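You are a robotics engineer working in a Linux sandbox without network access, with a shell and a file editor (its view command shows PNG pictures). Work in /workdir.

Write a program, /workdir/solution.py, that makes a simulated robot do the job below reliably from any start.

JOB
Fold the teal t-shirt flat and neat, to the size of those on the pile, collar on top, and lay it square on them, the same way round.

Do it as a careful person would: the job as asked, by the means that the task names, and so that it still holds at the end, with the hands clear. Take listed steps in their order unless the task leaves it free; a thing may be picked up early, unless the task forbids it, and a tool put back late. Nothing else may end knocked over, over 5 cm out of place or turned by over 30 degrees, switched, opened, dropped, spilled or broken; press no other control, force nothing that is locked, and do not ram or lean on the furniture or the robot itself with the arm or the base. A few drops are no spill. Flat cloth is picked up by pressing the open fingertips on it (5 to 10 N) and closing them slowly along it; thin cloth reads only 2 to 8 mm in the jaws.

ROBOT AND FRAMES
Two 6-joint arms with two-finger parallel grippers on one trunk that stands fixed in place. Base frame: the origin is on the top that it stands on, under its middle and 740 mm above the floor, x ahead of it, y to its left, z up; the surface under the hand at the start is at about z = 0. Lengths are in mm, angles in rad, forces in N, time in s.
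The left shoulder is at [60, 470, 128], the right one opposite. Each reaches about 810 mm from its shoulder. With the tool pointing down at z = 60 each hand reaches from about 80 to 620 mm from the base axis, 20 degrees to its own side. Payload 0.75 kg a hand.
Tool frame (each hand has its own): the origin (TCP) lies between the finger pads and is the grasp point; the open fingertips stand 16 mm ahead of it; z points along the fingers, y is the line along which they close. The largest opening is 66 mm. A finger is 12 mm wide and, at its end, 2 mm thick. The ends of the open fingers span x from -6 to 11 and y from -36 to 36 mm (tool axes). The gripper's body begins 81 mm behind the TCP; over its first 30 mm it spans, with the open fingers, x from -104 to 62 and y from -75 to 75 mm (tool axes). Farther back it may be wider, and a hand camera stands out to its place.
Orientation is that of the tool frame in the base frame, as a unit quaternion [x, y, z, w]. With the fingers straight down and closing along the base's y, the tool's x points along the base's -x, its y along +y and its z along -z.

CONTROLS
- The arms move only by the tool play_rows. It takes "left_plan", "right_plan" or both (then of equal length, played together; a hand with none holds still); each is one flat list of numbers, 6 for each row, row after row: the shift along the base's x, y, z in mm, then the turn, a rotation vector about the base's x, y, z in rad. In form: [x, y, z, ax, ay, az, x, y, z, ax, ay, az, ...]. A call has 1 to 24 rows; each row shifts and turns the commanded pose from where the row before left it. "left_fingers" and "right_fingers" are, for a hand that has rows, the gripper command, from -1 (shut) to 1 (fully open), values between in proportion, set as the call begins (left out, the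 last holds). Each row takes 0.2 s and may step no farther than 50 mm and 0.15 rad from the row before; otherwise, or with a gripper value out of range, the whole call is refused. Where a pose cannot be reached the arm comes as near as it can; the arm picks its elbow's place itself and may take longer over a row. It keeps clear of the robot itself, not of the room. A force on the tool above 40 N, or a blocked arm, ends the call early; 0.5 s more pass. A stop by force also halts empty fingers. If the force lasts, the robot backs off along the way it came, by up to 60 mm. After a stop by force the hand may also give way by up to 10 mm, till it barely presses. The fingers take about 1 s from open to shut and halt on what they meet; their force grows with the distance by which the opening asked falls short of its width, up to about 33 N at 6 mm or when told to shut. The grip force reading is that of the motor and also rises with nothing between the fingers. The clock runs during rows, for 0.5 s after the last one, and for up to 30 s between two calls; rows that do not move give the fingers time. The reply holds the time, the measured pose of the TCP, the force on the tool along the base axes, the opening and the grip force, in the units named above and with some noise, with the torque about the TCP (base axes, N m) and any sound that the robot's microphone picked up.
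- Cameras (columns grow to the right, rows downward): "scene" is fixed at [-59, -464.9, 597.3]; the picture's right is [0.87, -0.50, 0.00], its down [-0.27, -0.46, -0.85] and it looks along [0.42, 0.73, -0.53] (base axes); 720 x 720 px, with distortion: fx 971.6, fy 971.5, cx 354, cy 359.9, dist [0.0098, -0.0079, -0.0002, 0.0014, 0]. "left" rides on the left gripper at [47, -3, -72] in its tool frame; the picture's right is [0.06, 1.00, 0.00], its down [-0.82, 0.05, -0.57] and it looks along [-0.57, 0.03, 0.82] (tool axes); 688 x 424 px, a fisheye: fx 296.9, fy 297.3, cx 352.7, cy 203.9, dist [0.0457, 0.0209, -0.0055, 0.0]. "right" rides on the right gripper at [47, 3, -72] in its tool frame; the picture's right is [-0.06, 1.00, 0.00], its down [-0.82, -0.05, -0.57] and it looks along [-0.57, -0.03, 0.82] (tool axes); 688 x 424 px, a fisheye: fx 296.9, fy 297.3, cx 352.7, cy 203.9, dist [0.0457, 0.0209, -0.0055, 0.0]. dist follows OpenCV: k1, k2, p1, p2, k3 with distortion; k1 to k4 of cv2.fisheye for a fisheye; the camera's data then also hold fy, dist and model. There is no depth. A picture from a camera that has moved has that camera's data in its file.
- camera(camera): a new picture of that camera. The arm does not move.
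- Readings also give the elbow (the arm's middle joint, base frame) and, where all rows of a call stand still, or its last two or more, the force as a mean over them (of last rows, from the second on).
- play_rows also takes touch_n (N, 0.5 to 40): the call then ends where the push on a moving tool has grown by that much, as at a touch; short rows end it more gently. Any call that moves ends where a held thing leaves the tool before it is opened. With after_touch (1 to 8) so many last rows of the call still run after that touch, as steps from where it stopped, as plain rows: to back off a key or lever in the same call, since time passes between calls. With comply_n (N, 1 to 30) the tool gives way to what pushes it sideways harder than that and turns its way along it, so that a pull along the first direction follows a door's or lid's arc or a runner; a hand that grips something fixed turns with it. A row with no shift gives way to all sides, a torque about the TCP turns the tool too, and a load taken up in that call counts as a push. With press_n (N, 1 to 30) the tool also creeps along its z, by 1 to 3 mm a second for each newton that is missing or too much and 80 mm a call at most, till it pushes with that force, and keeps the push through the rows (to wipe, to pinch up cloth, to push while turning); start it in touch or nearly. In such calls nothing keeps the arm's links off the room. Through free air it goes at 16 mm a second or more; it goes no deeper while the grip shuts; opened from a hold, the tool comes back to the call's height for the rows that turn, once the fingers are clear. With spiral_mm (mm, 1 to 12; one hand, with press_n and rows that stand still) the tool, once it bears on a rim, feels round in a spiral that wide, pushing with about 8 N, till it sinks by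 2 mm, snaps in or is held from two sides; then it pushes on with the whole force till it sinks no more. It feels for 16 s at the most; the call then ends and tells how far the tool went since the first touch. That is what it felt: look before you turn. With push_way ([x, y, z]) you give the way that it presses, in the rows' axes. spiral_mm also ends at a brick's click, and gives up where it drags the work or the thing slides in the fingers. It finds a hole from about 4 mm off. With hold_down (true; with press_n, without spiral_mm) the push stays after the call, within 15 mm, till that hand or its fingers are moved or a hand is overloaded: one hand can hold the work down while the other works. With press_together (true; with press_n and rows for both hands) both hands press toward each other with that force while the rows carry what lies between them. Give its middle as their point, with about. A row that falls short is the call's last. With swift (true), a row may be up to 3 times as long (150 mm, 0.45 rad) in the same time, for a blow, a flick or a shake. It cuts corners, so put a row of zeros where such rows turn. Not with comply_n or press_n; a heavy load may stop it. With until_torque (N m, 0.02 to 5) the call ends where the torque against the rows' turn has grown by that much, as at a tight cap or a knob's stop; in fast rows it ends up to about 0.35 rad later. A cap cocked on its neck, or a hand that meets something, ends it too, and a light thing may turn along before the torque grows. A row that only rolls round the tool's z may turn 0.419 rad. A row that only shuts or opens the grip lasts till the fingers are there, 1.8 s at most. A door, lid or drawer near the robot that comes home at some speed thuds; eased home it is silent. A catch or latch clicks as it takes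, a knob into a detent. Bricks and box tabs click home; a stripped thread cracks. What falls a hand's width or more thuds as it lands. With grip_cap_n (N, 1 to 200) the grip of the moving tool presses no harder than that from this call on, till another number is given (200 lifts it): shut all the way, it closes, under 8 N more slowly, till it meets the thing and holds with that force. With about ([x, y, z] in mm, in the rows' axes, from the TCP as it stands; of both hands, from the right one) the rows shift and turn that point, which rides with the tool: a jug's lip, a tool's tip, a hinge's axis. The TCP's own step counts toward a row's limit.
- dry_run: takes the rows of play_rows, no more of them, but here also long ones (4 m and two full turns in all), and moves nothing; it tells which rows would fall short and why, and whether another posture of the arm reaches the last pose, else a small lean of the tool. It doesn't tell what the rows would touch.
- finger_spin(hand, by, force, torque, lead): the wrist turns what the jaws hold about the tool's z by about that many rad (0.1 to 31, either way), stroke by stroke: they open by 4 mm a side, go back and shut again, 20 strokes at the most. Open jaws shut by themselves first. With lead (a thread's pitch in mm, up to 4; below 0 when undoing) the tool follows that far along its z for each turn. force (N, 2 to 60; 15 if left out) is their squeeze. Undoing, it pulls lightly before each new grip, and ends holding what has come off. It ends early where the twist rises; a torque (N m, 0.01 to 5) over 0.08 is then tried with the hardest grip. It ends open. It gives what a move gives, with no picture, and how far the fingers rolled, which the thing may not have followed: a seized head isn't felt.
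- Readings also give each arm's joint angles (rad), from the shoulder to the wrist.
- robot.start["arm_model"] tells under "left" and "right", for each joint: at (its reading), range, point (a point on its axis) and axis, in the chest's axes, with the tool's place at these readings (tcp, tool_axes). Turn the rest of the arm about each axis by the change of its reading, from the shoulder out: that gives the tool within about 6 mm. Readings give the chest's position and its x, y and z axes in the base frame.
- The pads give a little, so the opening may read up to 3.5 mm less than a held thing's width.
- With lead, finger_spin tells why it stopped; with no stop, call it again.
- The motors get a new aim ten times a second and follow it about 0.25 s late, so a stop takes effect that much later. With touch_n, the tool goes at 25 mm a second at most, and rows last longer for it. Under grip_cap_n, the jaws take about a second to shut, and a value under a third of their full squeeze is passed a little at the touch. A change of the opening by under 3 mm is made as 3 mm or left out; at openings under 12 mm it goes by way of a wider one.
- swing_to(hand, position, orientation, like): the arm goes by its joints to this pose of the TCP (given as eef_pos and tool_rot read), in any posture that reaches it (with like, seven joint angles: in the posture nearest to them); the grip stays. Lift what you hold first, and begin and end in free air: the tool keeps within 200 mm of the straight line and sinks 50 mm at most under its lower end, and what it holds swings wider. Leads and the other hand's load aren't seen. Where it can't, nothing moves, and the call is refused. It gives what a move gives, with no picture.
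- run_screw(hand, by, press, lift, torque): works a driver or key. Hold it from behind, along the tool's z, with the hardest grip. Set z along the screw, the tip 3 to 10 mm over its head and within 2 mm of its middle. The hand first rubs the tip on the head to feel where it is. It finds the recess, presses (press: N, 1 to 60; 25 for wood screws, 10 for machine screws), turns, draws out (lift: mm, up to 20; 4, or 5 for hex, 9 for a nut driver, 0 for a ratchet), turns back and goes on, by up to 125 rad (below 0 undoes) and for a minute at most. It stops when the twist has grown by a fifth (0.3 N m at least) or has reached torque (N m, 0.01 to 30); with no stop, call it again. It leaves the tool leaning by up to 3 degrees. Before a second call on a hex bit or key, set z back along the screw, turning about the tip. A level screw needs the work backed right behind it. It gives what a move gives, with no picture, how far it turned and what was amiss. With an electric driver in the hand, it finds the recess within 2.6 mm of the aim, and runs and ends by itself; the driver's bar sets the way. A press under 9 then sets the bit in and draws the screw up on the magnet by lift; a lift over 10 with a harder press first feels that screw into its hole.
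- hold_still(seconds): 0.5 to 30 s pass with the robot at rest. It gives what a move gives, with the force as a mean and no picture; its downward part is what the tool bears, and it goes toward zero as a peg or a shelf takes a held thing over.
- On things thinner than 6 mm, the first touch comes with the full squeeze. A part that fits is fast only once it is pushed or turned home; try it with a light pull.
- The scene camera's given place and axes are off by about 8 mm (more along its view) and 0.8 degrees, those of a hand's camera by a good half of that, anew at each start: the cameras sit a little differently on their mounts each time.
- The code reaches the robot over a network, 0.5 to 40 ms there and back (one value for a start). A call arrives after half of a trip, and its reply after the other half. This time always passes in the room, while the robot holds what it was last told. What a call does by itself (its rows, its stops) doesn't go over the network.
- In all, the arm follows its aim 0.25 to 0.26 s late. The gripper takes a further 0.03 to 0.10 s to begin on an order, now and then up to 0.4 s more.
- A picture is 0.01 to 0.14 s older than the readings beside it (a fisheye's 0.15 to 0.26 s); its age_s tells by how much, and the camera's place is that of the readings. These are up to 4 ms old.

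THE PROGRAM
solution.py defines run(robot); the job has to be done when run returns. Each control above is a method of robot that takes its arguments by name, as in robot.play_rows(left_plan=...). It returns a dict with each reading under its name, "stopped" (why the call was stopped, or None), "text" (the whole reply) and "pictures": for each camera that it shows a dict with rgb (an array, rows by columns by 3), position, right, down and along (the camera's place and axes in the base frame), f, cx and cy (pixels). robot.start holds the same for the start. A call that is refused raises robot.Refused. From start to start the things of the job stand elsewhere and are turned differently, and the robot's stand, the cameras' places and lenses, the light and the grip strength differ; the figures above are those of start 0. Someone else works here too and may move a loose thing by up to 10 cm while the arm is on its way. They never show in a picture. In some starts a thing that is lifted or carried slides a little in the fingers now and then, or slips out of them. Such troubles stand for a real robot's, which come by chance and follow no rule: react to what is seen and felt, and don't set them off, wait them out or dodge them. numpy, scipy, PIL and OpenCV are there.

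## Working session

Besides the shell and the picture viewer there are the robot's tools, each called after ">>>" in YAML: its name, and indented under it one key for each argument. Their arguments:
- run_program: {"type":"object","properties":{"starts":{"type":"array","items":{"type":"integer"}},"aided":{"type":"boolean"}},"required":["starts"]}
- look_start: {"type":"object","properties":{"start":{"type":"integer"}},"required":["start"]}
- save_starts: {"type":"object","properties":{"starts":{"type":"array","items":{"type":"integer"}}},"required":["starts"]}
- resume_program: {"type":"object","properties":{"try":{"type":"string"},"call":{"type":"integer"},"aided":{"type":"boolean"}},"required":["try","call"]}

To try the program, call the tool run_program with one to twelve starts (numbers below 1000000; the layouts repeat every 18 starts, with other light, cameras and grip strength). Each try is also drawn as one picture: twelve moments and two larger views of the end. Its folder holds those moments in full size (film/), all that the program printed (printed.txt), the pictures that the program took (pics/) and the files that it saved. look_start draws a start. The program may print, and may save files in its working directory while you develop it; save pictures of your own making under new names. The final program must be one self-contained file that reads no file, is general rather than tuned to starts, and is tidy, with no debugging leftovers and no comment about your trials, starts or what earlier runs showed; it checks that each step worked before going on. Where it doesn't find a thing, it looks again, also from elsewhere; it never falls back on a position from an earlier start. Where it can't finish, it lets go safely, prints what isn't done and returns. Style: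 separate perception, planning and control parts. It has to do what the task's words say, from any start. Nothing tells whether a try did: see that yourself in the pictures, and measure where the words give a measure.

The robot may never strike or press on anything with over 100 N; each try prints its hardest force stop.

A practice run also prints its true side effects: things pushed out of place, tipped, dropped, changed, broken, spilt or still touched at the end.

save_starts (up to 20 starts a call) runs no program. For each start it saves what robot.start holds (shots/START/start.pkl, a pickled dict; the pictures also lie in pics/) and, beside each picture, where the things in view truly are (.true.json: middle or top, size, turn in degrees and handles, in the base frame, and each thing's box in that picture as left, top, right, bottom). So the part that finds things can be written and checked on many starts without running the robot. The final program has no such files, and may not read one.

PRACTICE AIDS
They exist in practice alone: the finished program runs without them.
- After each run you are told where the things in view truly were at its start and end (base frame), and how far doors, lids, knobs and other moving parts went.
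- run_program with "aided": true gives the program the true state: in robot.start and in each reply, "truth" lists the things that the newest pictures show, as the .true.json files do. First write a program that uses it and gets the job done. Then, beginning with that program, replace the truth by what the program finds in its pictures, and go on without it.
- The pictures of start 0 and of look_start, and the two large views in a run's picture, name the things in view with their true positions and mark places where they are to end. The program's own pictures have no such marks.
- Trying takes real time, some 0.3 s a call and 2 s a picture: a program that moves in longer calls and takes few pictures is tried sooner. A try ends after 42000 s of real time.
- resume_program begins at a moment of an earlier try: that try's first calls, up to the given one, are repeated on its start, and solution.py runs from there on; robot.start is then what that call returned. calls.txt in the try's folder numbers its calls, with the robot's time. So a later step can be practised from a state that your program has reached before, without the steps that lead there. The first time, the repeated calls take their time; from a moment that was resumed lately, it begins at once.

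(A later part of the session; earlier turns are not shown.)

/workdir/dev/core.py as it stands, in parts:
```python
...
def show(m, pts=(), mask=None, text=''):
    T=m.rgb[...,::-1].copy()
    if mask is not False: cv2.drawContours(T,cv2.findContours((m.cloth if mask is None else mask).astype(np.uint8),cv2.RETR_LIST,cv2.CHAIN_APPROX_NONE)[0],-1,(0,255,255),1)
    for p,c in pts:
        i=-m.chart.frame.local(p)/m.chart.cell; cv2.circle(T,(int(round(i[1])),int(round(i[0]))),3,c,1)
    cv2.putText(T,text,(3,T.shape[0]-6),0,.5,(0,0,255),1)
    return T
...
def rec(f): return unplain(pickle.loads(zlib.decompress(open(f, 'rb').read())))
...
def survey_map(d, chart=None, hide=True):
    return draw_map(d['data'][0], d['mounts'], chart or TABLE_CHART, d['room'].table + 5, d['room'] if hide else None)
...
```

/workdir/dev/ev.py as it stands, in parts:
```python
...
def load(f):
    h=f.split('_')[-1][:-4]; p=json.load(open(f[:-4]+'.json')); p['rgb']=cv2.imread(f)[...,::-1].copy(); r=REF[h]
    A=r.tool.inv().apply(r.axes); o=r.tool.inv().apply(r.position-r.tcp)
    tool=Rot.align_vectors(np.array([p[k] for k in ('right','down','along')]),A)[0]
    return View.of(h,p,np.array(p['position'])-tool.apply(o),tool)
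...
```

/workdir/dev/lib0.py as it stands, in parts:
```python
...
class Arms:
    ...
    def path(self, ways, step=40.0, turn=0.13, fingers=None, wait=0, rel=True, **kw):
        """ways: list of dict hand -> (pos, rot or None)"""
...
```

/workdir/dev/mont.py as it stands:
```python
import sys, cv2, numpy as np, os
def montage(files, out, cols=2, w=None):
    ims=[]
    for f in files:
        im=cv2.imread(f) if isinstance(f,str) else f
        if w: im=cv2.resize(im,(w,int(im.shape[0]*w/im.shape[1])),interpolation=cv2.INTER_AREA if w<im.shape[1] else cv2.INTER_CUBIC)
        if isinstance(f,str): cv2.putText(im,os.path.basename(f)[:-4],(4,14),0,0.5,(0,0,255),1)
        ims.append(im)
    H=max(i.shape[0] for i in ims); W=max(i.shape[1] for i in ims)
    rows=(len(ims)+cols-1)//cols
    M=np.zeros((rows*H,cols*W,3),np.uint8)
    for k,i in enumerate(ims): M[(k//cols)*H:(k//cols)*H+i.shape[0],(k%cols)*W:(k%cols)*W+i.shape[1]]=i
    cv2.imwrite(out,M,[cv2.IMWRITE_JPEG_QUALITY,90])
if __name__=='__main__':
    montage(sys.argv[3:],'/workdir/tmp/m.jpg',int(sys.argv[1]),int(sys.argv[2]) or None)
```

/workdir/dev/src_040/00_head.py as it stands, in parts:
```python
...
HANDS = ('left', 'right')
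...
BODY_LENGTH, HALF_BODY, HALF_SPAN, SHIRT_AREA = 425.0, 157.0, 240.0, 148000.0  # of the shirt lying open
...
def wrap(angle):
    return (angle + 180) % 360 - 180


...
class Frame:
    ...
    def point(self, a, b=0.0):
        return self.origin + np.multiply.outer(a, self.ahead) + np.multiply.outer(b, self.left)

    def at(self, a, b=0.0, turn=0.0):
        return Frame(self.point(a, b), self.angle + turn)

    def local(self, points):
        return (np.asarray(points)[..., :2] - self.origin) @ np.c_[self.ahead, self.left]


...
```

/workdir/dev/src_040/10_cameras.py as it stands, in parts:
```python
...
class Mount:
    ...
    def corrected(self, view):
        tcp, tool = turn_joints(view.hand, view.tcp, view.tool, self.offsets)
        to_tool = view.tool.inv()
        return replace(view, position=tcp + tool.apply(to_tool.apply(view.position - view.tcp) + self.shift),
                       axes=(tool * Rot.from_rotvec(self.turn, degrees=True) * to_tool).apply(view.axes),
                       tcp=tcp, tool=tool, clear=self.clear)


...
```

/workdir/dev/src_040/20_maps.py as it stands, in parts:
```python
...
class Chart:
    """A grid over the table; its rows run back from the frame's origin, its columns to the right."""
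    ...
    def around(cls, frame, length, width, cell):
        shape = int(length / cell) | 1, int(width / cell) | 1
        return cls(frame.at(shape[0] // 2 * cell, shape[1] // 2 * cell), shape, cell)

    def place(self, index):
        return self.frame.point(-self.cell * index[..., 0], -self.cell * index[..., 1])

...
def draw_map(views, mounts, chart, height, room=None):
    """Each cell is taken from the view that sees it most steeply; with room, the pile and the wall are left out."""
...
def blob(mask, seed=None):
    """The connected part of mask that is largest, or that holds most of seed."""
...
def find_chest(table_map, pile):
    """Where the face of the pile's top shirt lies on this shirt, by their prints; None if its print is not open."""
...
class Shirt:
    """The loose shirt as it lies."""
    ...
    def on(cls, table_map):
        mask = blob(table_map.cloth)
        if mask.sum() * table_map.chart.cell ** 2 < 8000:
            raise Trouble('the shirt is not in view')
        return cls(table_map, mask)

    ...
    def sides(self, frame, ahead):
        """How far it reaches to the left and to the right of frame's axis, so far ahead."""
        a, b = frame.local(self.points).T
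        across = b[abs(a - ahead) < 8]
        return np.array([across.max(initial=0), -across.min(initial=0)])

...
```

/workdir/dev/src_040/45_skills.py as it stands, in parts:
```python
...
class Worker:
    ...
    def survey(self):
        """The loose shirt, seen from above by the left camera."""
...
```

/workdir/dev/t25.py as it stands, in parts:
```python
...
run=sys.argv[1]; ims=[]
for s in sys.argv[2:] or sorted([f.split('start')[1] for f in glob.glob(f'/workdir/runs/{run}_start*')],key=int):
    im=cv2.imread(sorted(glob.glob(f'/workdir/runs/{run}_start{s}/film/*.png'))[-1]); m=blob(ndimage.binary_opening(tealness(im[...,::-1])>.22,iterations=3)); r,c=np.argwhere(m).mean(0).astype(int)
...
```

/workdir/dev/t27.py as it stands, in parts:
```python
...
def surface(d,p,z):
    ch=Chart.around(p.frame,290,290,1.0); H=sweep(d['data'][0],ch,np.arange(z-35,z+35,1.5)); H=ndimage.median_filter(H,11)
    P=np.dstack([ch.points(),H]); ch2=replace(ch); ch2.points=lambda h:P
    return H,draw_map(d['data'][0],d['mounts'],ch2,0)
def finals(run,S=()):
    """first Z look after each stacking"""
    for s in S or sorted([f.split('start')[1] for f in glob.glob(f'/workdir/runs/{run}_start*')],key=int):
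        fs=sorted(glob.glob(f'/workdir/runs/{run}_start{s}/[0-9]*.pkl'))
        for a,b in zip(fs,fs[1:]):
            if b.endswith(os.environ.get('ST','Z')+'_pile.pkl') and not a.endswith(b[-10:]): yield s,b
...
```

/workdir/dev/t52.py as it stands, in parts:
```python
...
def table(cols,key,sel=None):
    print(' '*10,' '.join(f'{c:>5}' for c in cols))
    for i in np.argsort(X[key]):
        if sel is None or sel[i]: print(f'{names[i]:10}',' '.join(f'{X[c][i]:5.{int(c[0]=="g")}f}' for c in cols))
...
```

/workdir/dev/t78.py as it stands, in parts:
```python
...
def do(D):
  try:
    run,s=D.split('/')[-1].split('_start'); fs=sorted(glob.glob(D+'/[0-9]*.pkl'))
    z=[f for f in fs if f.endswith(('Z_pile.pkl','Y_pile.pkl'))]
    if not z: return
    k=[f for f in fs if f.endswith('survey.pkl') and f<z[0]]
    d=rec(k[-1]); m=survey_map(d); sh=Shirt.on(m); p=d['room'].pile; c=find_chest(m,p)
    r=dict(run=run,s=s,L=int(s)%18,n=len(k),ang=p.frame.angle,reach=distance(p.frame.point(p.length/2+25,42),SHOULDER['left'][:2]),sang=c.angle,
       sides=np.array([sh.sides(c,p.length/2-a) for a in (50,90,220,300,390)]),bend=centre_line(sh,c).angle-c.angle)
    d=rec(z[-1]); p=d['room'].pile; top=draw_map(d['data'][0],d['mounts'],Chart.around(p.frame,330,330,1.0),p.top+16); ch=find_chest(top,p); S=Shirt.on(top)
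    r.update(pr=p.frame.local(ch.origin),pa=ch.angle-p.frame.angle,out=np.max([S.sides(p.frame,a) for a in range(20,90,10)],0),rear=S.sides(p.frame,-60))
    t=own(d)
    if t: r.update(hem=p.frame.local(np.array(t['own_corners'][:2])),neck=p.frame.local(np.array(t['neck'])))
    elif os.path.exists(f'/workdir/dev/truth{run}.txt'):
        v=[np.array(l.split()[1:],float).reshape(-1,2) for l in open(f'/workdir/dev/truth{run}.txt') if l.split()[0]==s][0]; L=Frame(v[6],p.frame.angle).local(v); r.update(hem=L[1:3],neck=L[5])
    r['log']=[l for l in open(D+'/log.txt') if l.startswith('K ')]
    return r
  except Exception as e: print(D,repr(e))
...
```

View /workdir/tmp/m.jpg

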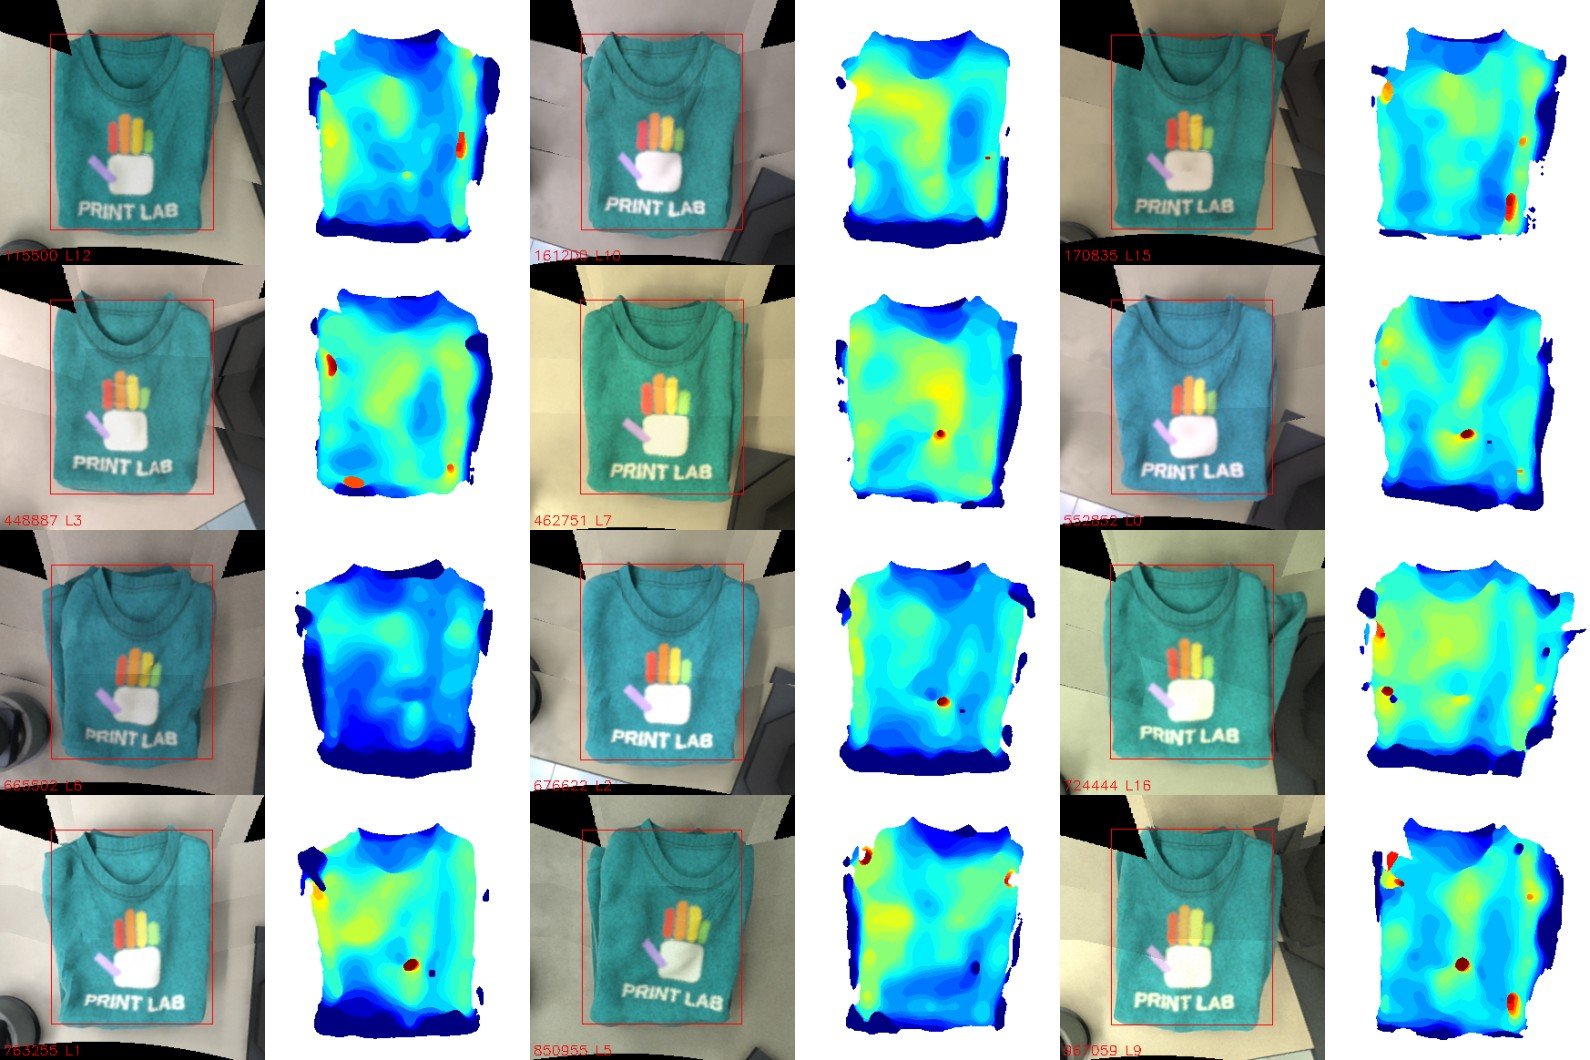

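```bash
cd /workdir/dev; grep -n "self.note" src/*.py; ls ../runs/039_start583190; grep "^K" ../runs/039_start583190/log.txt | cut -c1-260; python3 - <<'E'
__name__='x'; exec(open('t79.py').read())
Q=[r for r in R if 'hem' in r]
import numpy as np
for k in ('nres','hmid','pa','lop','nB'): print(k,np.mean([r[k] for r in Q]).round(1),np.std([r[k] for r in Q]).round(1))
print(np.corrcoef([[r[k] for r in Q] for k in ('nres','hmid','pa','lop')]).round(2), sorted({r['run'] for r in R}))
E
```

```text
src/45_skills.py:55:        self.note('first', views)
src/45_skills.py:70:        self.note('pile', views)
src/45_skills.py:86:        self.note('survey', views)
src/45_skills.py:95:        self.note('aim', close, grasps, shifts, differences)
src/45_skills.py:116:            self.note('pressed', aims)
src/45_skills.py:118:            self.note('shut', aims)
src/45_skills.py:148:            self.note('at', path[-1])
src/45_skills.py:172:                self.note('pressed', poses)
src/45_skills.py:179:        self.note('plan', handling, plan.cost)
001__first.pkl
002__pile.pkl
003_A_survey.pkl
004_A_aim.pkl
005_B_survey.pkl
006_B_aim.pkl
007_J_survey.pkl
008_J_aim.pkl
009_C_survey.pkl
010_K_pile.pkl
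011_K_survey.pkl
012_K_aim.pkl
013_Z_pile.pkl
014_Y_pile.pkl
calls.txt
film
film.png
log.txt
moves.pkl
pics
printed.txt
solution.py
K pile t=263.4 w=1269
K survey t=273.2 w=1279 open=0.48 top=18.0 own=[[126, 75, 3], [111, 46, 1], [430, 152, 3], [434, 16, -4]] neck=[532.0, 101.0, -4.0]
K plan t=273.2 w=1283 stack cost 270 end [array([  43., -153.,   65.]), array([  54., -236.,   65.])]
K aim t=281.8 w=1291 shift=[10. -1. -1.  1.] differs=[7.  2.6]
K pressed t=285.9 w=1338 | l [317 121  -8] e=[ 3.  -3.7 11.9] yaw=-85 tilt=[  4 -43] g=65.9 F=[-5  5 12] | r [323  45  -8] e=[2.8 3.  5.3] yaw=-85 tilt=[0 4] g=65.9 F=[4 8 9]
K shut t=289.0 w=1419 | l [317 121  -8] e=[ 5.  -5.6 11.7] yaw=-85 tilt=[  5 -43] g=6.8 F=[-3  3 11] | r [323  45  -8] e=[5.7 3.8 5.2] yaw=-85 tilt=[1 5] g=5.8 F=[ 2  4 11]
K at t=290.1 w=1440 | l [322 116  29] e=[-2.2  2.8 -3.3] yaw=-85 tilt=[  3 -41] g=6.8 F=[ 0  0 -5] | r [329  48  22] e=[-1.3  4.3 16.7] yaw=-85 tilt=[0 3] g=5.8 F=[ -6 -12  -2]
K at t=293.6 w=1491 | l [417 130 255] e=[-1.6 -3.1  2.6] yaw=-85 tilt=[  4 -44] g=6.8 F=[-3  1 -5] | r [423  56 249] e=[ -3.4   1.1 -10. ] yaw=-84 tilt=[38 20] g=5.8 F=[ 6 14  4]
K at t=299.8 w=1601 | l [ 267 -130  283] e=[ 0.8  1.1 -3.5] yaw=-83 tilt=[  7 -43] g=6.8 F=[-3 11 -6] | r [ 277 -203  276] e=[2.  1.1 1.7] yaw=-83 tilt=[0 5] g=5.0 F=[4 5 2]
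K at t=301.1 w=1633 | l [ 259 -131  256] e=[ 2.8 -2.6 -7.5] yaw=-82 tilt=[  6 -42] g=6.8 F=[  4 -13   5] | r [ 269 -204  249] e=[ 0.1 -2.3 -0.7] yaw=-82 tilt=[-1  4] g=5.0 F=[4 6 4]
K at t=302.6 w=1673 | l [ 215 -137  216] e=[-1.5 -0.2  1.3] yaw=-82 tilt=[  6 -44] g=6.8 F=[  3 -12   1] | r [ 225 -211  209] e=[-0.7 -0.   2.3] yaw=-82 tilt=[0 4] g=5.0 F=[4 4 2]
K at t=305.3 w=1748 | l [  75 -154   96] e=[ 1.4 -0.5  1.4] yaw=-82 tilt=[ -1 -45] g=6.8 F=[0 0 4] | r [  85 -227   90] e=[0.9 0.6 0.5] yaw=-82 tilt=[-7 -4] g=4.7 F=[1 4 1]
K at t=306.8 w=1794 | l [  43 -158   68] e=[ 3.2  1.  -2. ] yaw=-81 tilt=[-10 -43] g=6.8 F=[0 9 1] | r [  54 -231   62] e=[ 0.6  0.7 -1.2] yaw=-82 tilt=[-16  -3] g=4.7 F=[1 0 4]
nres 2.9 9.9
hmid -10.7 14.7
pa -0.2 2.7
lop -0.4 6.8
nB 3.3 11.2
[[ 1.    0.16  0.76  0.14]
 [ 0.16  1.    0.19 -0.33]
 [ 0.76  0.19  1.   -0.19]
 [ 0.14 -0.33 -0.19  1.  ]] ['018', '019', '030', '032', '033', '035', '037', '038', '039', '040']
```

```bash
cd /workdir/dev; cat > t81.py <<'E'
exec(open('core.py').read())
ims=[]
for D in sorted(glob.glob('/workdir/runs/032_start*'))[:12]:
    f=sorted(glob.glob(D+'/*K_aim.pkl'))[-1]; d=rec(f); close,grasps=d['data'][:2]
    for h in HANDS:
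        ims.append(cv2.resize(show(close[h],[(g.centre,(0,0,255)) for g in grasps.values()],False,D[-6:]+h[0]),None,fx=1.4,fy=1.4))
montage(ims,'/workdir/tmp/m.jpg',6,254)
E
python3 t81.py; ls ../runs/032_start749713/pics | grep png | tr '\n' ' '
```

```text
000_left.png 000_right.png 000_scene.png 002_left.png 003_right.png 006_left.png 007_right.png 009_left.png 010_right.png 013_left.png 014_right.png 017_right.png 019_right.png 021_right.png 024_left.png 026_left.png 029_left.png 033_left.png 034_right.png 051_left.png 054_left.png 056_left.png 060_left.png 061_right.png 079_left.png 081_left.png 084_left.png 088_left.png 089_right.png 107_right.png 109_right.png 111_right.png 114_left.png 116_left.png 118_left.png 121_left.png 122_right.png 131_scene.png 138_scene.png 140_right.png 142_right.png 144_right.png 174_scene.png 176_right.png 178_right.png 180_right.png 181_scene.png Traceback (most recent call last):
  File "/workdir/dev/t81.py", line 4, in <module>
    f=sorted(glob.glob(D+'/*K_aim.pkl'))[-1]; d=rec(f); close,grasps=d['data'][:2]
      ~~~~~~~~~~~~~~~~~~~~~~~~~~~~~~~~~~^^^^
IndexError: list index out of range
```

View /workdir/tmp/m.jpg

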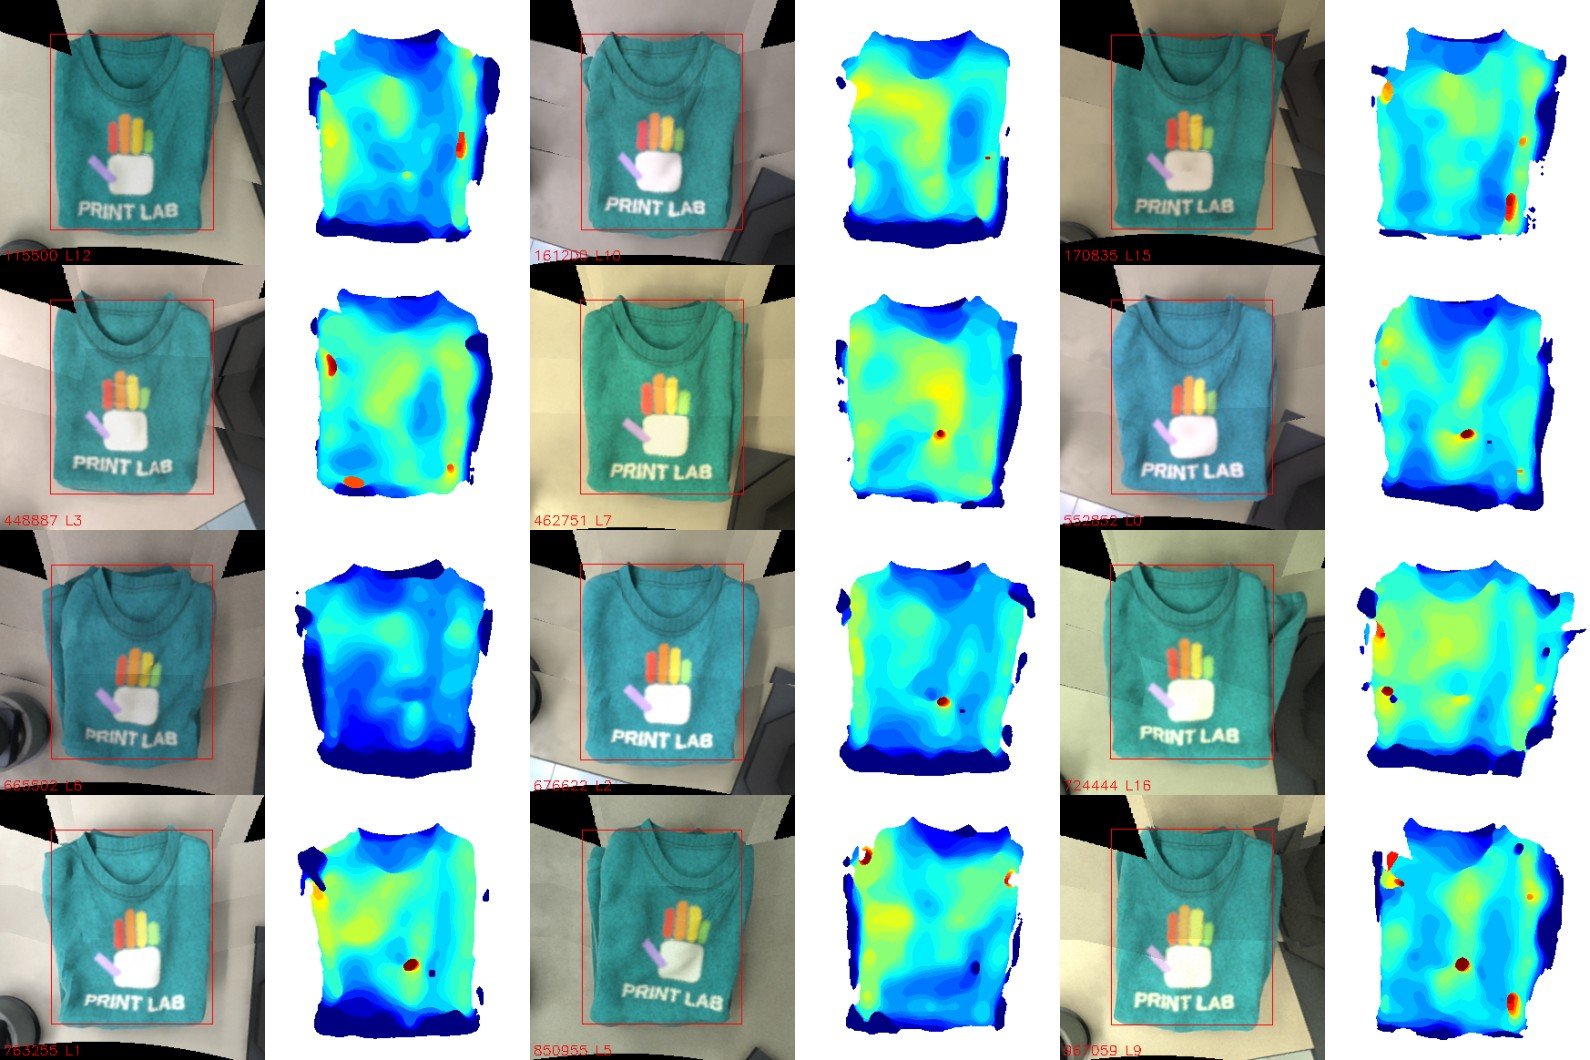

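```bash
cd /workdir/dev; sed -n 150,160p ../runs/040_start850955/calls.txt | cut -c1-200; for r in 016 017 018 019 032 037 039; do echo $r $(ls ../runs/${r}_start*/*K_aim.pkl | wc -l) $(ls ../runs/${r}_start*/moves.pkl | wc -l)  $(ls -d ../runs/${r}_start*/pics | wc -l); done; ls ../runs/032_start749713; df -h /workdir | tail -1
cat > t81.py <<'E'
__name__='x'; exec(open('ev.py').read())
import re
def kviews(D):
    fs=[f for f in sorted(glob.glob(D+'/pics/*.png')) if '/000_' not in f and 'scene' not in f]; seq=''.join(f.split('_')[-1][0] for f in fs)
    k=list(re.finditer('llllrrrr',seq))[-1].start()
    z=sorted(glob.glob(D+'/*[ZY]_pile.pkl'))[0]; d=rec([f for f in sorted(glob.glob(D+'/*survey.pkl')) if f<z][-1])
    return d,[d['mounts'][h].corrected(load(f)) for h,f in zip(HANDS,fs[k+3:k+5])]
if sys.argv[0]=='t81.py':
  ims=[]
  for D in sorted(glob.glob('/workdir/runs/040_start*'))[:12]:
    d,V=kviews(D); p=d['room'].pile; c=find_chest(survey_map(d),p)
    for v in V:
        m=draw_map([v],d['mounts'],Chart.around(c.at(-80),250,250,1.),d['room'].table+8)
        ims.append(show(m,[(c.point(-111,s*39),(0,0,255)) for s in (1,-1)],False,D[-6:]+v.hand[0]))
  montage(ims,'/workdir/tmp/m.jpg',6,254)
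E
python3 t81.py
```

```text
150 296.2 s play_rows
151 297.8 s play_rows
152 300.9 s play_rows
153 302.1 s play_rows
154 305.7 s play_rows
155 308.1 s play_rows
156 309.4 s play_rows
157 310.9 s play_rows
158 313.7 s play_rows
159 315.2 s play_rows
160 316.2 s play_rows
016 12 12 12
017 12 12 12
018 11 12 12
019 12 12 12
032 11 12 12
037 11 12 12
039 13 12 12
001__first.pkl
002__pile.pkl
003_A_survey.pkl
004_A_aim.pkl
005_B_survey.pkl
006_B_aim.pkl
007_J_survey.pkl
008_J_aim.pkl
009_K_pile.pkl
010_K_survey.pkl
011_K_aim.pkl
011_K_scene219.3.jpg
011_Z_scene229.4.jpg
012_Y_scene281.3.jpg
012_Z_pile.pkl
013_Y_pile.pkl
013_Y_scene291.2.jpg
calls.txt
film
film.png
log.txt
moves.pkl
pics
printed.txt
solution.py
/dev/vda        252G   12G   70G  15% /
```

View /workdir/tmp/m.jpg

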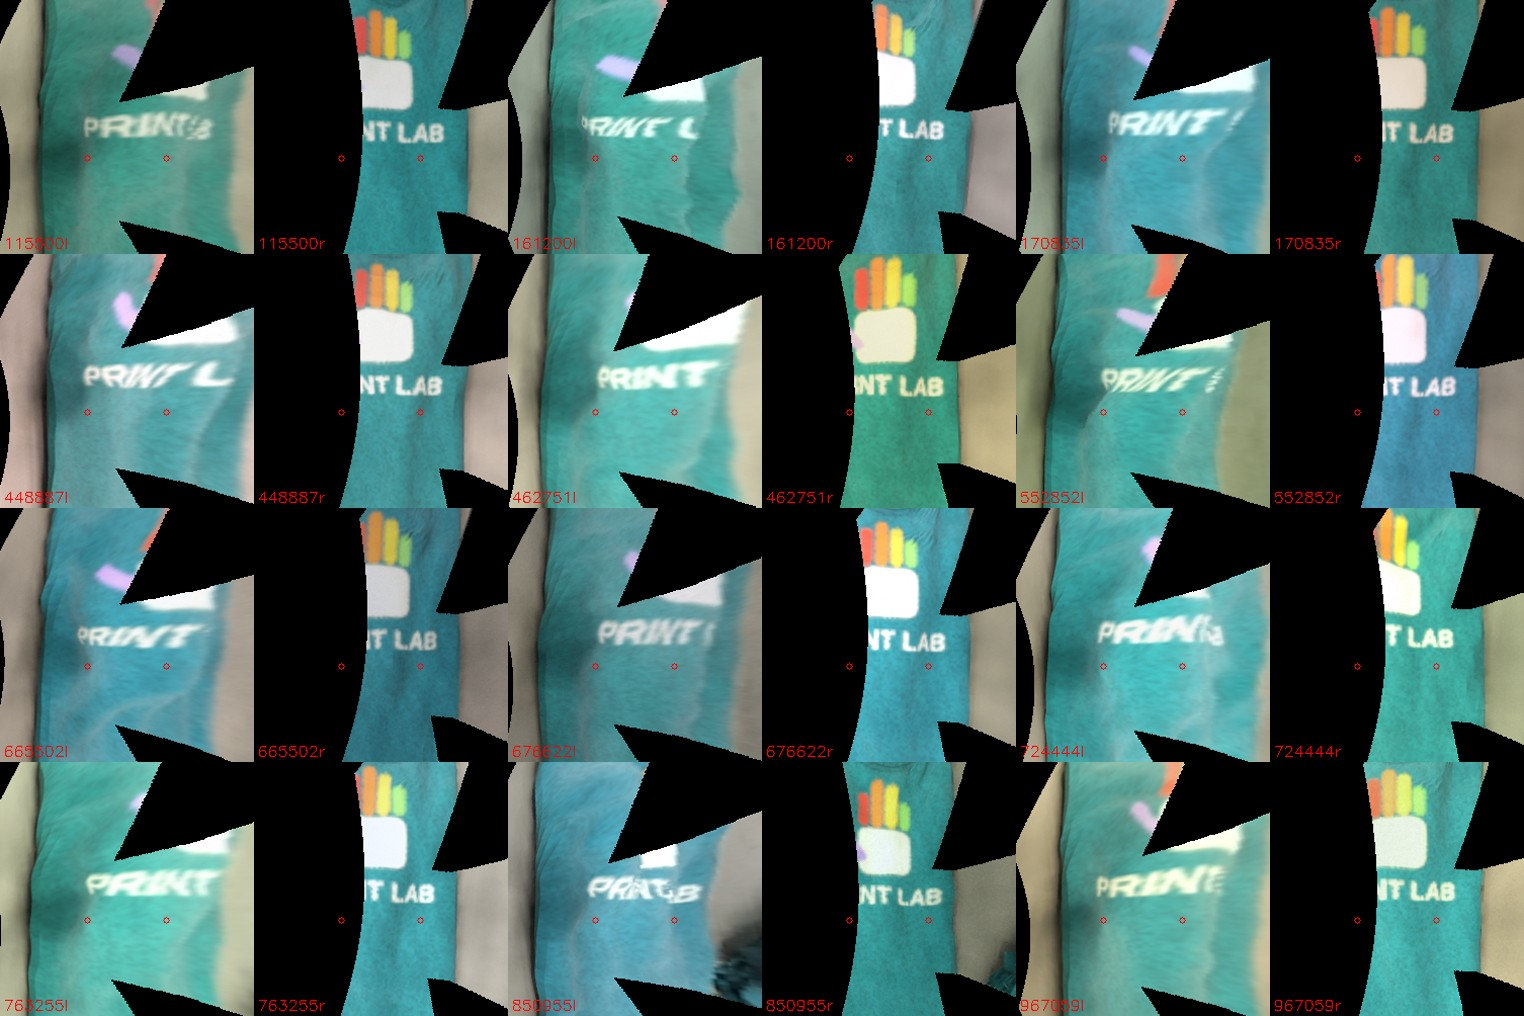

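```bash
cd /workdir/dev; cat > t82.py <<'E'
__name__='x'; exec(open('t79.py').read())
import re
def parse(l):
    out={}
    for part in l.split('|')[1:]:
        A=[np.array(x.split(),float) for x in re.findall(r'\[([^\]]*)\]',part)]
        out[part.split()[0]]=dict(p=A[0],e=A[1],tilt=A[2],F=A[3],g=float(re.search(r'g=([\d.]+)',part)[1]),yaw=float(re.search(r'yaw=(\S+)',part)[1]))
    return out
Q=[]
for r in R:
    L=r['log']; i=[k for k,l in enumerate(L) if l.startswith('K shut')]
    if not i: continue
    sh=parse(L[i[-1]]); at=[parse(l) for l in L[i[-1]:] if l.startswith('K at')]
    if len(at)<7: continue
    u=np.array([np.cos(np.radians(r['sang'])),np.sin(np.radians(r['sang'])),0]); w=np.array([np.cos(np.radians(r['ang'])),np.sin(np.radians(r['ang'])),0]); wl=np.array([-w[1],w[0],0])
    dif=lambda a:a['l']['p']+a['l']['e']-a['r']['p']-a['r']['e']
    r.update(obl=dif(sh)@u,dz0=dif(sh)[2],dzl=dif(at[3])[2],ddz=dif(at[3])[2]-dif(sh)[2],dz4=dif(at[4])[2]-dif(sh)[2],dgap=sh['l']['g']-sh['r']['g'],dgap3=at[3]['l']['g']-at[3]['r']['g'],
      lat=(at[3]['l']['e']+at[3]['r']['e'])@wl/2,lean=at[3]['l']['tilt']@wl[:2],rlean=at[3]['r']['tilt']@wl[:2],ap=np.linalg.norm(dif(sh)),endo=dif(at[6])@w,npinch=len(i),lopm_=r['lopm'],dl=r['lopm']-r['lop'])
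    Q.append(r)
print(len(Q))
X='obl dz0 dzl ddz dz4 dgap dgap3 lat lean rlean ap endo reach turn bend lop dl wmid'.split()
for x in X:
    v=np.array([r[x] for r in Q]); print(f'{x:6} {v.mean():6.1f} {v.std():5.1f}',*[f"{y} r{np.corrcoef(v,[r[y] for r in Q])[0,1]:5.2f} k{np.polyfit(v,[r[y] for r in Q],1)[0]:5.2f}" for y in ('pa','nres','topmid','hmid','hR','hL')])
print([(y,round(np.std([r[y] for r in Q]),1),round(np.mean([r[y] for r in Q]),1)) for y in ('pa','nres','topmid','hmid','collar','rearmid')])
E
python3 t82.py
```

```text
53
obl      -0.0   2.7 pa r-0.13 k-0.12 nres r-0.24 k-0.95 topmid r-0.20 k-0.60 hmid r-0.39 k-2.32 hR r-0.10 k-0.75 hL r-0.10 k-0.66
dz0       6.1   1.8 pa r-0.18 k-0.27 nres r 0.04 k 0.22 topmid r-0.00 k-0.01 hmid r 0.02 k 0.17 hR r 0.10 k 1.08 hL r-0.05 k-0.50
dzl       3.2   3.8 pa r-0.04 k-0.03 nres r-0.09 k-0.26 topmid r-0.08 k-0.18 hmid r-0.02 k-0.11 hR r 0.06 k 0.31 hL r-0.11 k-0.51
ddz      -2.9   3.4 pa r 0.05 k 0.04 nres r-0.12 k-0.38 topmid r-0.09 k-0.22 hmid r-0.04 k-0.17 hR r 0.01 k 0.08 hL r-0.10 k-0.48
dz4      -3.7   4.5 pa r-0.14 k-0.09 nres r-0.02 k-0.05 topmid r-0.06 k-0.11 hmid r 0.01 k 0.03 hR r-0.07 k-0.29 hL r 0.02 k 0.09
dgap      0.3   0.7 pa r 0.15 k 0.57 nres r 0.22 k 3.41 topmid r 0.20 k 2.39 hmid r-0.25 k-5.64 hR r-0.19 k-5.43 hL r-0.08 k-1.99
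dgap3     0.4   0.7 pa r 0.10 k 0.37 nres r 0.23 k 3.52 topmid r 0.12 k 1.44 hmid r-0.21 k-4.79 hR r-0.07 k-2.09 hL r-0.12 k-2.96
lat      -1.9   0.9 pa r 0.05 k 0.16 nres r 0.03 k 0.34 topmid r 0.04 k 0.38 hmid r 0.12 k 2.23 hR r 0.18 k 3.95 hL r 0.06 k 1.10
lean    -46.7   4.4 pa r 0.23 k 0.14 nres r 0.24 k 0.58 topmid r 0.21 k 0.40 hmid r 0.17 k 0.61 hR r 0.02 k 0.09 hL r 0.33 k 1.26
rlean     3.5   1.4 pa r-0.05 k-0.10 nres r 0.06 k 0.45 topmid r 0.04 k 0.23 hmid r 0.31 k 3.69 hR r 0.31 k 4.55 hL r 0.32 k 3.95
ap       71.8   4.8 pa r 0.05 k 0.03 nres r-0.02 k-0.05 topmid r-0.10 k-0.17 hmid r 0.08 k 0.26 hR r-0.06 k-0.26 hL r-0.05 k-0.19
endo      1.4   1.6 pa r 0.04 k 0.07 nres r 0.01 k 0.05 topmid r-0.08 k-0.39 hmid r 0.13 k 1.31 hR r 0.14 k 1.78 hL r 0.07 k 0.75
reach   668.5  58.3 pa r-0.08 k-0.00 nres r-0.18 k-0.03 topmid r-0.12 k-0.02 hmid r-0.29 k-0.08 hR r-0.19 k-0.06 hL r-0.52 k-0.15
turn     -1.1  17.6 pa r 0.14 k 0.02 nres r 0.17 k 0.11 topmid r 0.21 k 0.10 hmid r 0.24 k 0.22 hR r 0.10 k 0.12 hL r 0.49 k 0.48
bend     -1.0   1.5 pa r-0.18 k-0.32 nres r 0.21 k 1.59 topmid r 0.24 k 1.38 hmid r 0.03 k 0.28 hR r-0.33 k-4.44 hL r-0.16 k-1.90
lop       0.1   7.4 pa r-0.17 k-0.06 nres r 0.18 k 0.27 topmid r 0.13 k 0.14 hmid r-0.31 k-0.68 hR r-0.21 k-0.56 hL r-0.00 k-0.01
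dl        6.1   4.5 pa r 0.13 k 0.07 nres r-0.27 k-0.66 topmid r-0.37 k-0.68 hmid r-0.03 k-0.13 hR r 0.33 k 1.46 hL r 0.02 k 0.06
wmid    159.8   9.3 pa r-0.21 k-0.06 nres r-0.14 k-0.17 topmid r-0.08 k-0.07 hmid r-0.61 k-1.06 hR r-0.54 k-1.16 hL r-0.33 k-0.61
[('pa', np.float64(2.7), np.float64(0.1)), ('nres', np.float64(10.9), np.float64(3.4)), ('topmid', np.float64(8.3), np.float64(-0.7)), ('hmid', np.float64(16.2), np.float64(-9.0)), ('collar', np.float64(10.4), np.float64(-0.7)), ('rearmid', np.float64(2.5), np.float64(0.7))]
```

```bash
cd /workdir/dev; cat > t83.py <<'E'
__name__='x'; exec(open('/workdir/dev/t27.py').read())
from multiprocessing import Pool
T={(r['run'],r['s']):r for r in pickle.load(open('/workdir/tmp/table.pkl','rb'))}
ST=(85,60,30,0,-30,-60,-85)
def prof(d,p,z,least):
    H,m=surface(d,p,z); mask=ndimage.binary_fill_holes(blob(ndimage.binary_opening(m.cloth&(H>p.top+least),iterations=4)))
    a,b=p.frame.local(m.chart.place(np.argwhere(mask))).T
    return np.r_[np.ptp(a),np.ptp(b),[np.ptp(b[abs(a-s)<5]) if (abs(a-s)<5).any() else 0 for s in ST]]
def do(x):
    run,s,f=x
    d=rec(f); p=d['room'].pile; k=rec(sorted(glob.glob(os.path.dirname(f)+'/*K_pile.pkl'))[-1])
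    return run,s,T[run,s]['sides'][2].sum(),prof(d,p,p.top+20,-3),prof(k,p,p.top-5,-16)
import __main__; __main__.do=do; do.__module__='__main__'
R=Pool(2).map(do,[(run,s,f) for run in sys.argv[1:] for s,f in finals(run) if (run,s) in T])
pickle.dump(R,open('/workdir/tmp/prof.pkl','wb'))
print('pile',np.median([r[4] for r in R],0))
W=np.array([r[2] for r in R]); P=np.array([r[3] for r in R])
for lo,hi in ((140,156),(156,162),(162,167),(167,172),(172,190)):
    k=(W>=lo)&(W<hi); print(lo,hi,k.sum(),np.median(P[k],0),np.sort(P[k,1]).round())
E
time python3 t83.py 030 033 035 038 040
```

```text
pile [219.  188.  179.5 178.  179.  178.  178.  174.  176. ]
140 156 7 [223. 179. 168. 174. 174. 170. 169. 162. 162.] [172. 178. 179. 179. 182. 188. 200.]
156 162 12 [228.  187.5 174.  180.  178.5 172.  169.5 164.  165. ] [177. 178. 182. 184. 187. 187. 188. 190. 191. 192. 192. 194.]
162 167 16 [227.  188.  165.5 178.5 176.5 173.  171.  163.5 162. ] [172. 175. 179. 180. 181. 182. 183. 185. 191. 192. 192. 195. 196. 200. 200. 206.]
167 172 17 [228. 193. 175. 181. 187. 181. 177. 168. 166.] [180. 183. 184. 185. 186. 188. 192. 193. 193. 194. 194. 195. 199. 199. 204. 205. 213.]
172 190 8 [225.5 201.5 180.5 193.5 194.5 188.5 184.  179.5 175. ] [199. 200. 201. 201. 202. 206. 208. 226.]
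real	1m10.691s
user	2m8.836s
sys	0m1.945s
```

```bash
cd /workdir/dev; cat > t84.py <<'E'
exec(open('core.py').read())
import re
def parse(l):
    out={}
    for part in l.split('|')[1:]:
        A=[np.array(x.split(),float) for x in re.findall(r'\[([^\]]*)\]',part)]
        out[part.split()[0]]=dict(p=A[0],e=A[1],tilt=A[2],F=A[3],g=float(re.search(r'g=([\d.]+)',part)[1]),yaw=float(re.search(r'yaw=(\S+)',part)[1]))
    return out
rows=[]; ims=[]
for run in sys.argv[1:]:
  for D in sorted(glob.glob(f'/workdir/runs/{run}_start*')):
    fs=sorted(glob.glob(D+'/[0-9]*.pkl')); log=open(D+'/log.txt').read().split('\n')
    ai=[i for i,f in enumerate(fs) if f.endswith('J_aim.pkl')]; li=[i for i,l in enumerate(log) if l.startswith('J aim')]
    for i,k in zip(ai,li):
      try:
        L=list(itertools.takewhile(lambda l:'survey' not in l,log[k:])); sh={}
        for l in L:
            if l.startswith('J shut'): sh.update(parse(l))
        at=[parse(l) for l in L if l.startswith('J at')]
        if len(at)<6: continue
        d0=rec(fs[i-1]); p=d0['room'].pile; m0=survey_map(d0); c0=find_chest(m0,p); s0=Shirt.on(m0)
        if s0.area<0.7*SHIRT_AREA: continue
        a=rec(fs[i]); close,g,shifts,_=a['data']
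        d1=rec([f for f in fs[i:] if 'survey' in f][0]); m1=survey_map(d1); c1=find_chest(m1,p); s1=Shirt.on(m1)
        S=np.array([s1.sides(c1,p.length/2-x) for x in (50,90,220,390)])
        tip=sh['l']['p']+sh['l']['e']; tr=sh['r']['p']+sh['r']['e']
        r=dict(run=run,s=D[-6:],R=S[1,1],L=S[1,0],W=S[2].sum(),Rh=S[3,1],aim=-c0.local(g['left'].centre)[1],tip=-c0.local(tip)[1],seen=-c0.local(tip[:2]-shifts[0])[1],ahead=c0.local(tip)[0],gap=sh['l']['g'],rgap=sh['r']['g'],
          body=np.subtract(*s0.sides(c0,-120))/2,bodyw=s0.sides(c0,-120).sum(),bodyR=s0.sides(c0,-120)[1],cang=c0.angle,yaw=wrap(2*(sh['l']['yaw']-c0.angle))/2,htip=-c0.local(tr)[1],endz=at[5]['l']['e'][2],tdz=at[2]['l']['e'][2],z3=at[3]['l']['e'][2],y3=at[3]['l']['e'][1],rz3=at[3]['r']['e'][2],ry3=at[3]['r']['e'][1],pw=p.width)
        rows.append(r); ims.append((r['R'],show(close['left'],[(tip[:2],(0,0,255))],False,f"{run} R{r['R']:.0f} {r['seen']:.0f}")))
      except Exception as e: print(D,repr(e))
print(len(rows))
def cen(k): 
    v=np.array([r[k] for r in rows]); g=np.array([r['run'] for r in rows])
    for x in set(g): v[g==x]-=v[g==x].mean()
    return v
for x in list(rows[0])[2:]:
    v=cen(x); print(f"{x:6} {np.mean([r[x] for r in rows]):6.1f} {v.std():5.1f}",*[f"{y} r{np.corrcoef(v,cen(y))[0,1]:5.2f} k{np.polyfit(v,cen(y),1)[0]:5.2f}" for y in ('R','L','W','Rh')])
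montage([i for _,i in sorted(ims[-32:],key=lambda x:x[0])],'/workdir/tmp/m.jpg',8,190)
E
time python3 t84.py 018 019 032 037 039
```

```text
60
R        77.1   8.2 R r 1.00 k 1.00 L r-0.66 k-0.59 W r 0.27 k 0.24 Rh r 0.17 k 0.17
L        77.0   7.4 R r-0.66 k-0.74 L r 1.00 k 1.00 W r 0.42 k 0.41 Rh r 0.06 k 0.06
W       158.9   7.2 R r 0.27 k 0.31 L r 0.42 k 0.43 W r 1.00 k 1.00 Rh r 0.15 k 0.18
Rh       72.0   8.4 R r 0.17 k 0.16 L r 0.06 k 0.05 W r 0.15 k 0.13 Rh r 1.00 k 1.00
aim      73.4   1.8 R r 0.32 k 1.47 L r 0.12 k 0.50 W r 0.55 k 2.23 Rh r 0.33 k 1.58
tip      74.1   3.8 R r 0.58 k 1.27 L r-0.38 k-0.74 W r 0.21 k 0.39 Rh r 0.28 k 0.63
seen     76.3   4.2 R r 0.55 k 1.07 L r-0.30 k-0.52 W r 0.23 k 0.40 Rh r 0.29 k 0.59
ahead    76.1   5.9 R r-0.57 k-0.78 L r 0.58 k 0.72 W r-0.05 k-0.07 Rh r 0.28 k 0.40
gap       4.3   0.6 R r-0.16 k-2.02 L r 0.03 k 0.40 W r-0.25 k-2.79 Rh r-0.07 k-0.94
rgap      5.2   1.0 R r 0.06 k 0.49 L r 0.01 k 0.05 W r 0.13 k 0.90 Rh r-0.07 k-0.55
body      5.1   6.9 R r 0.25 k 0.30 L r-0.34 k-0.36 W r-0.01 k-0.02 Rh r-0.66 k-0.80
bodyw   319.2   4.0 R r-0.01 k-0.02 L r 0.05 k 0.09 W r-0.05 k-0.09 Rh r 0.43 k 0.89
bodyR   154.5   8.2 R r-0.21 k-0.21 L r 0.30 k 0.27 W r-0.00 k-0.00 Rh r 0.66 k 0.67
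cang     -9.0   4.7 R r 0.17 k 0.30 L r-0.15 k-0.24 W r 0.10 k 0.15 Rh r-0.06 k-0.11
yaw      -0.6   1.3 R r-0.12 k-0.77 L r 0.17 k 0.95 W r-0.17 k-0.97 Rh r 0.51 k 3.31
htip     67.9   8.2 R r 0.11 k 0.10 L r 0.06 k 0.05 W r 0.01 k 0.01 Rh r 0.75 k 0.77
endz     -2.5   1.9 R r 0.34 k 1.49 L r-0.33 k-1.28 W r-0.07 k-0.26 Rh r 0.04 k 0.18
tdz       0.7   2.6 R r-0.02 k-0.06 L r 0.07 k 0.19 W r 0.10 k 0.28 Rh r 0.05 k 0.16
z3       -2.3   2.4 R r 0.03 k 0.10 L r-0.09 k-0.28 W r-0.15 k-0.45 Rh r 0.15 k 0.52
y3       -1.4   1.4 R r 0.15 k 0.87 L r 0.00 k 0.02 W r 0.23 k 1.12 Rh r 0.11 k 0.62
rz3      -1.6   1.7 R r 0.27 k 1.31 L r-0.09 k-0.41 W r 0.13 k 0.54 Rh r-0.04 k-0.20
ry3      -0.2   1.3 R r 0.05 k 0.30 L r-0.05 k-0.29 W r 0.16 k 0.85 Rh r 0.03 k 0.21
pw      177.8   0.8 R r 0.23 k 2.33 L r-0.11 k-1.03 W r 0.28 k 2.51 Rh r-0.11 k-1.17
real	0m47.537s
user	0m42.186s
sys	0m3.694s
```

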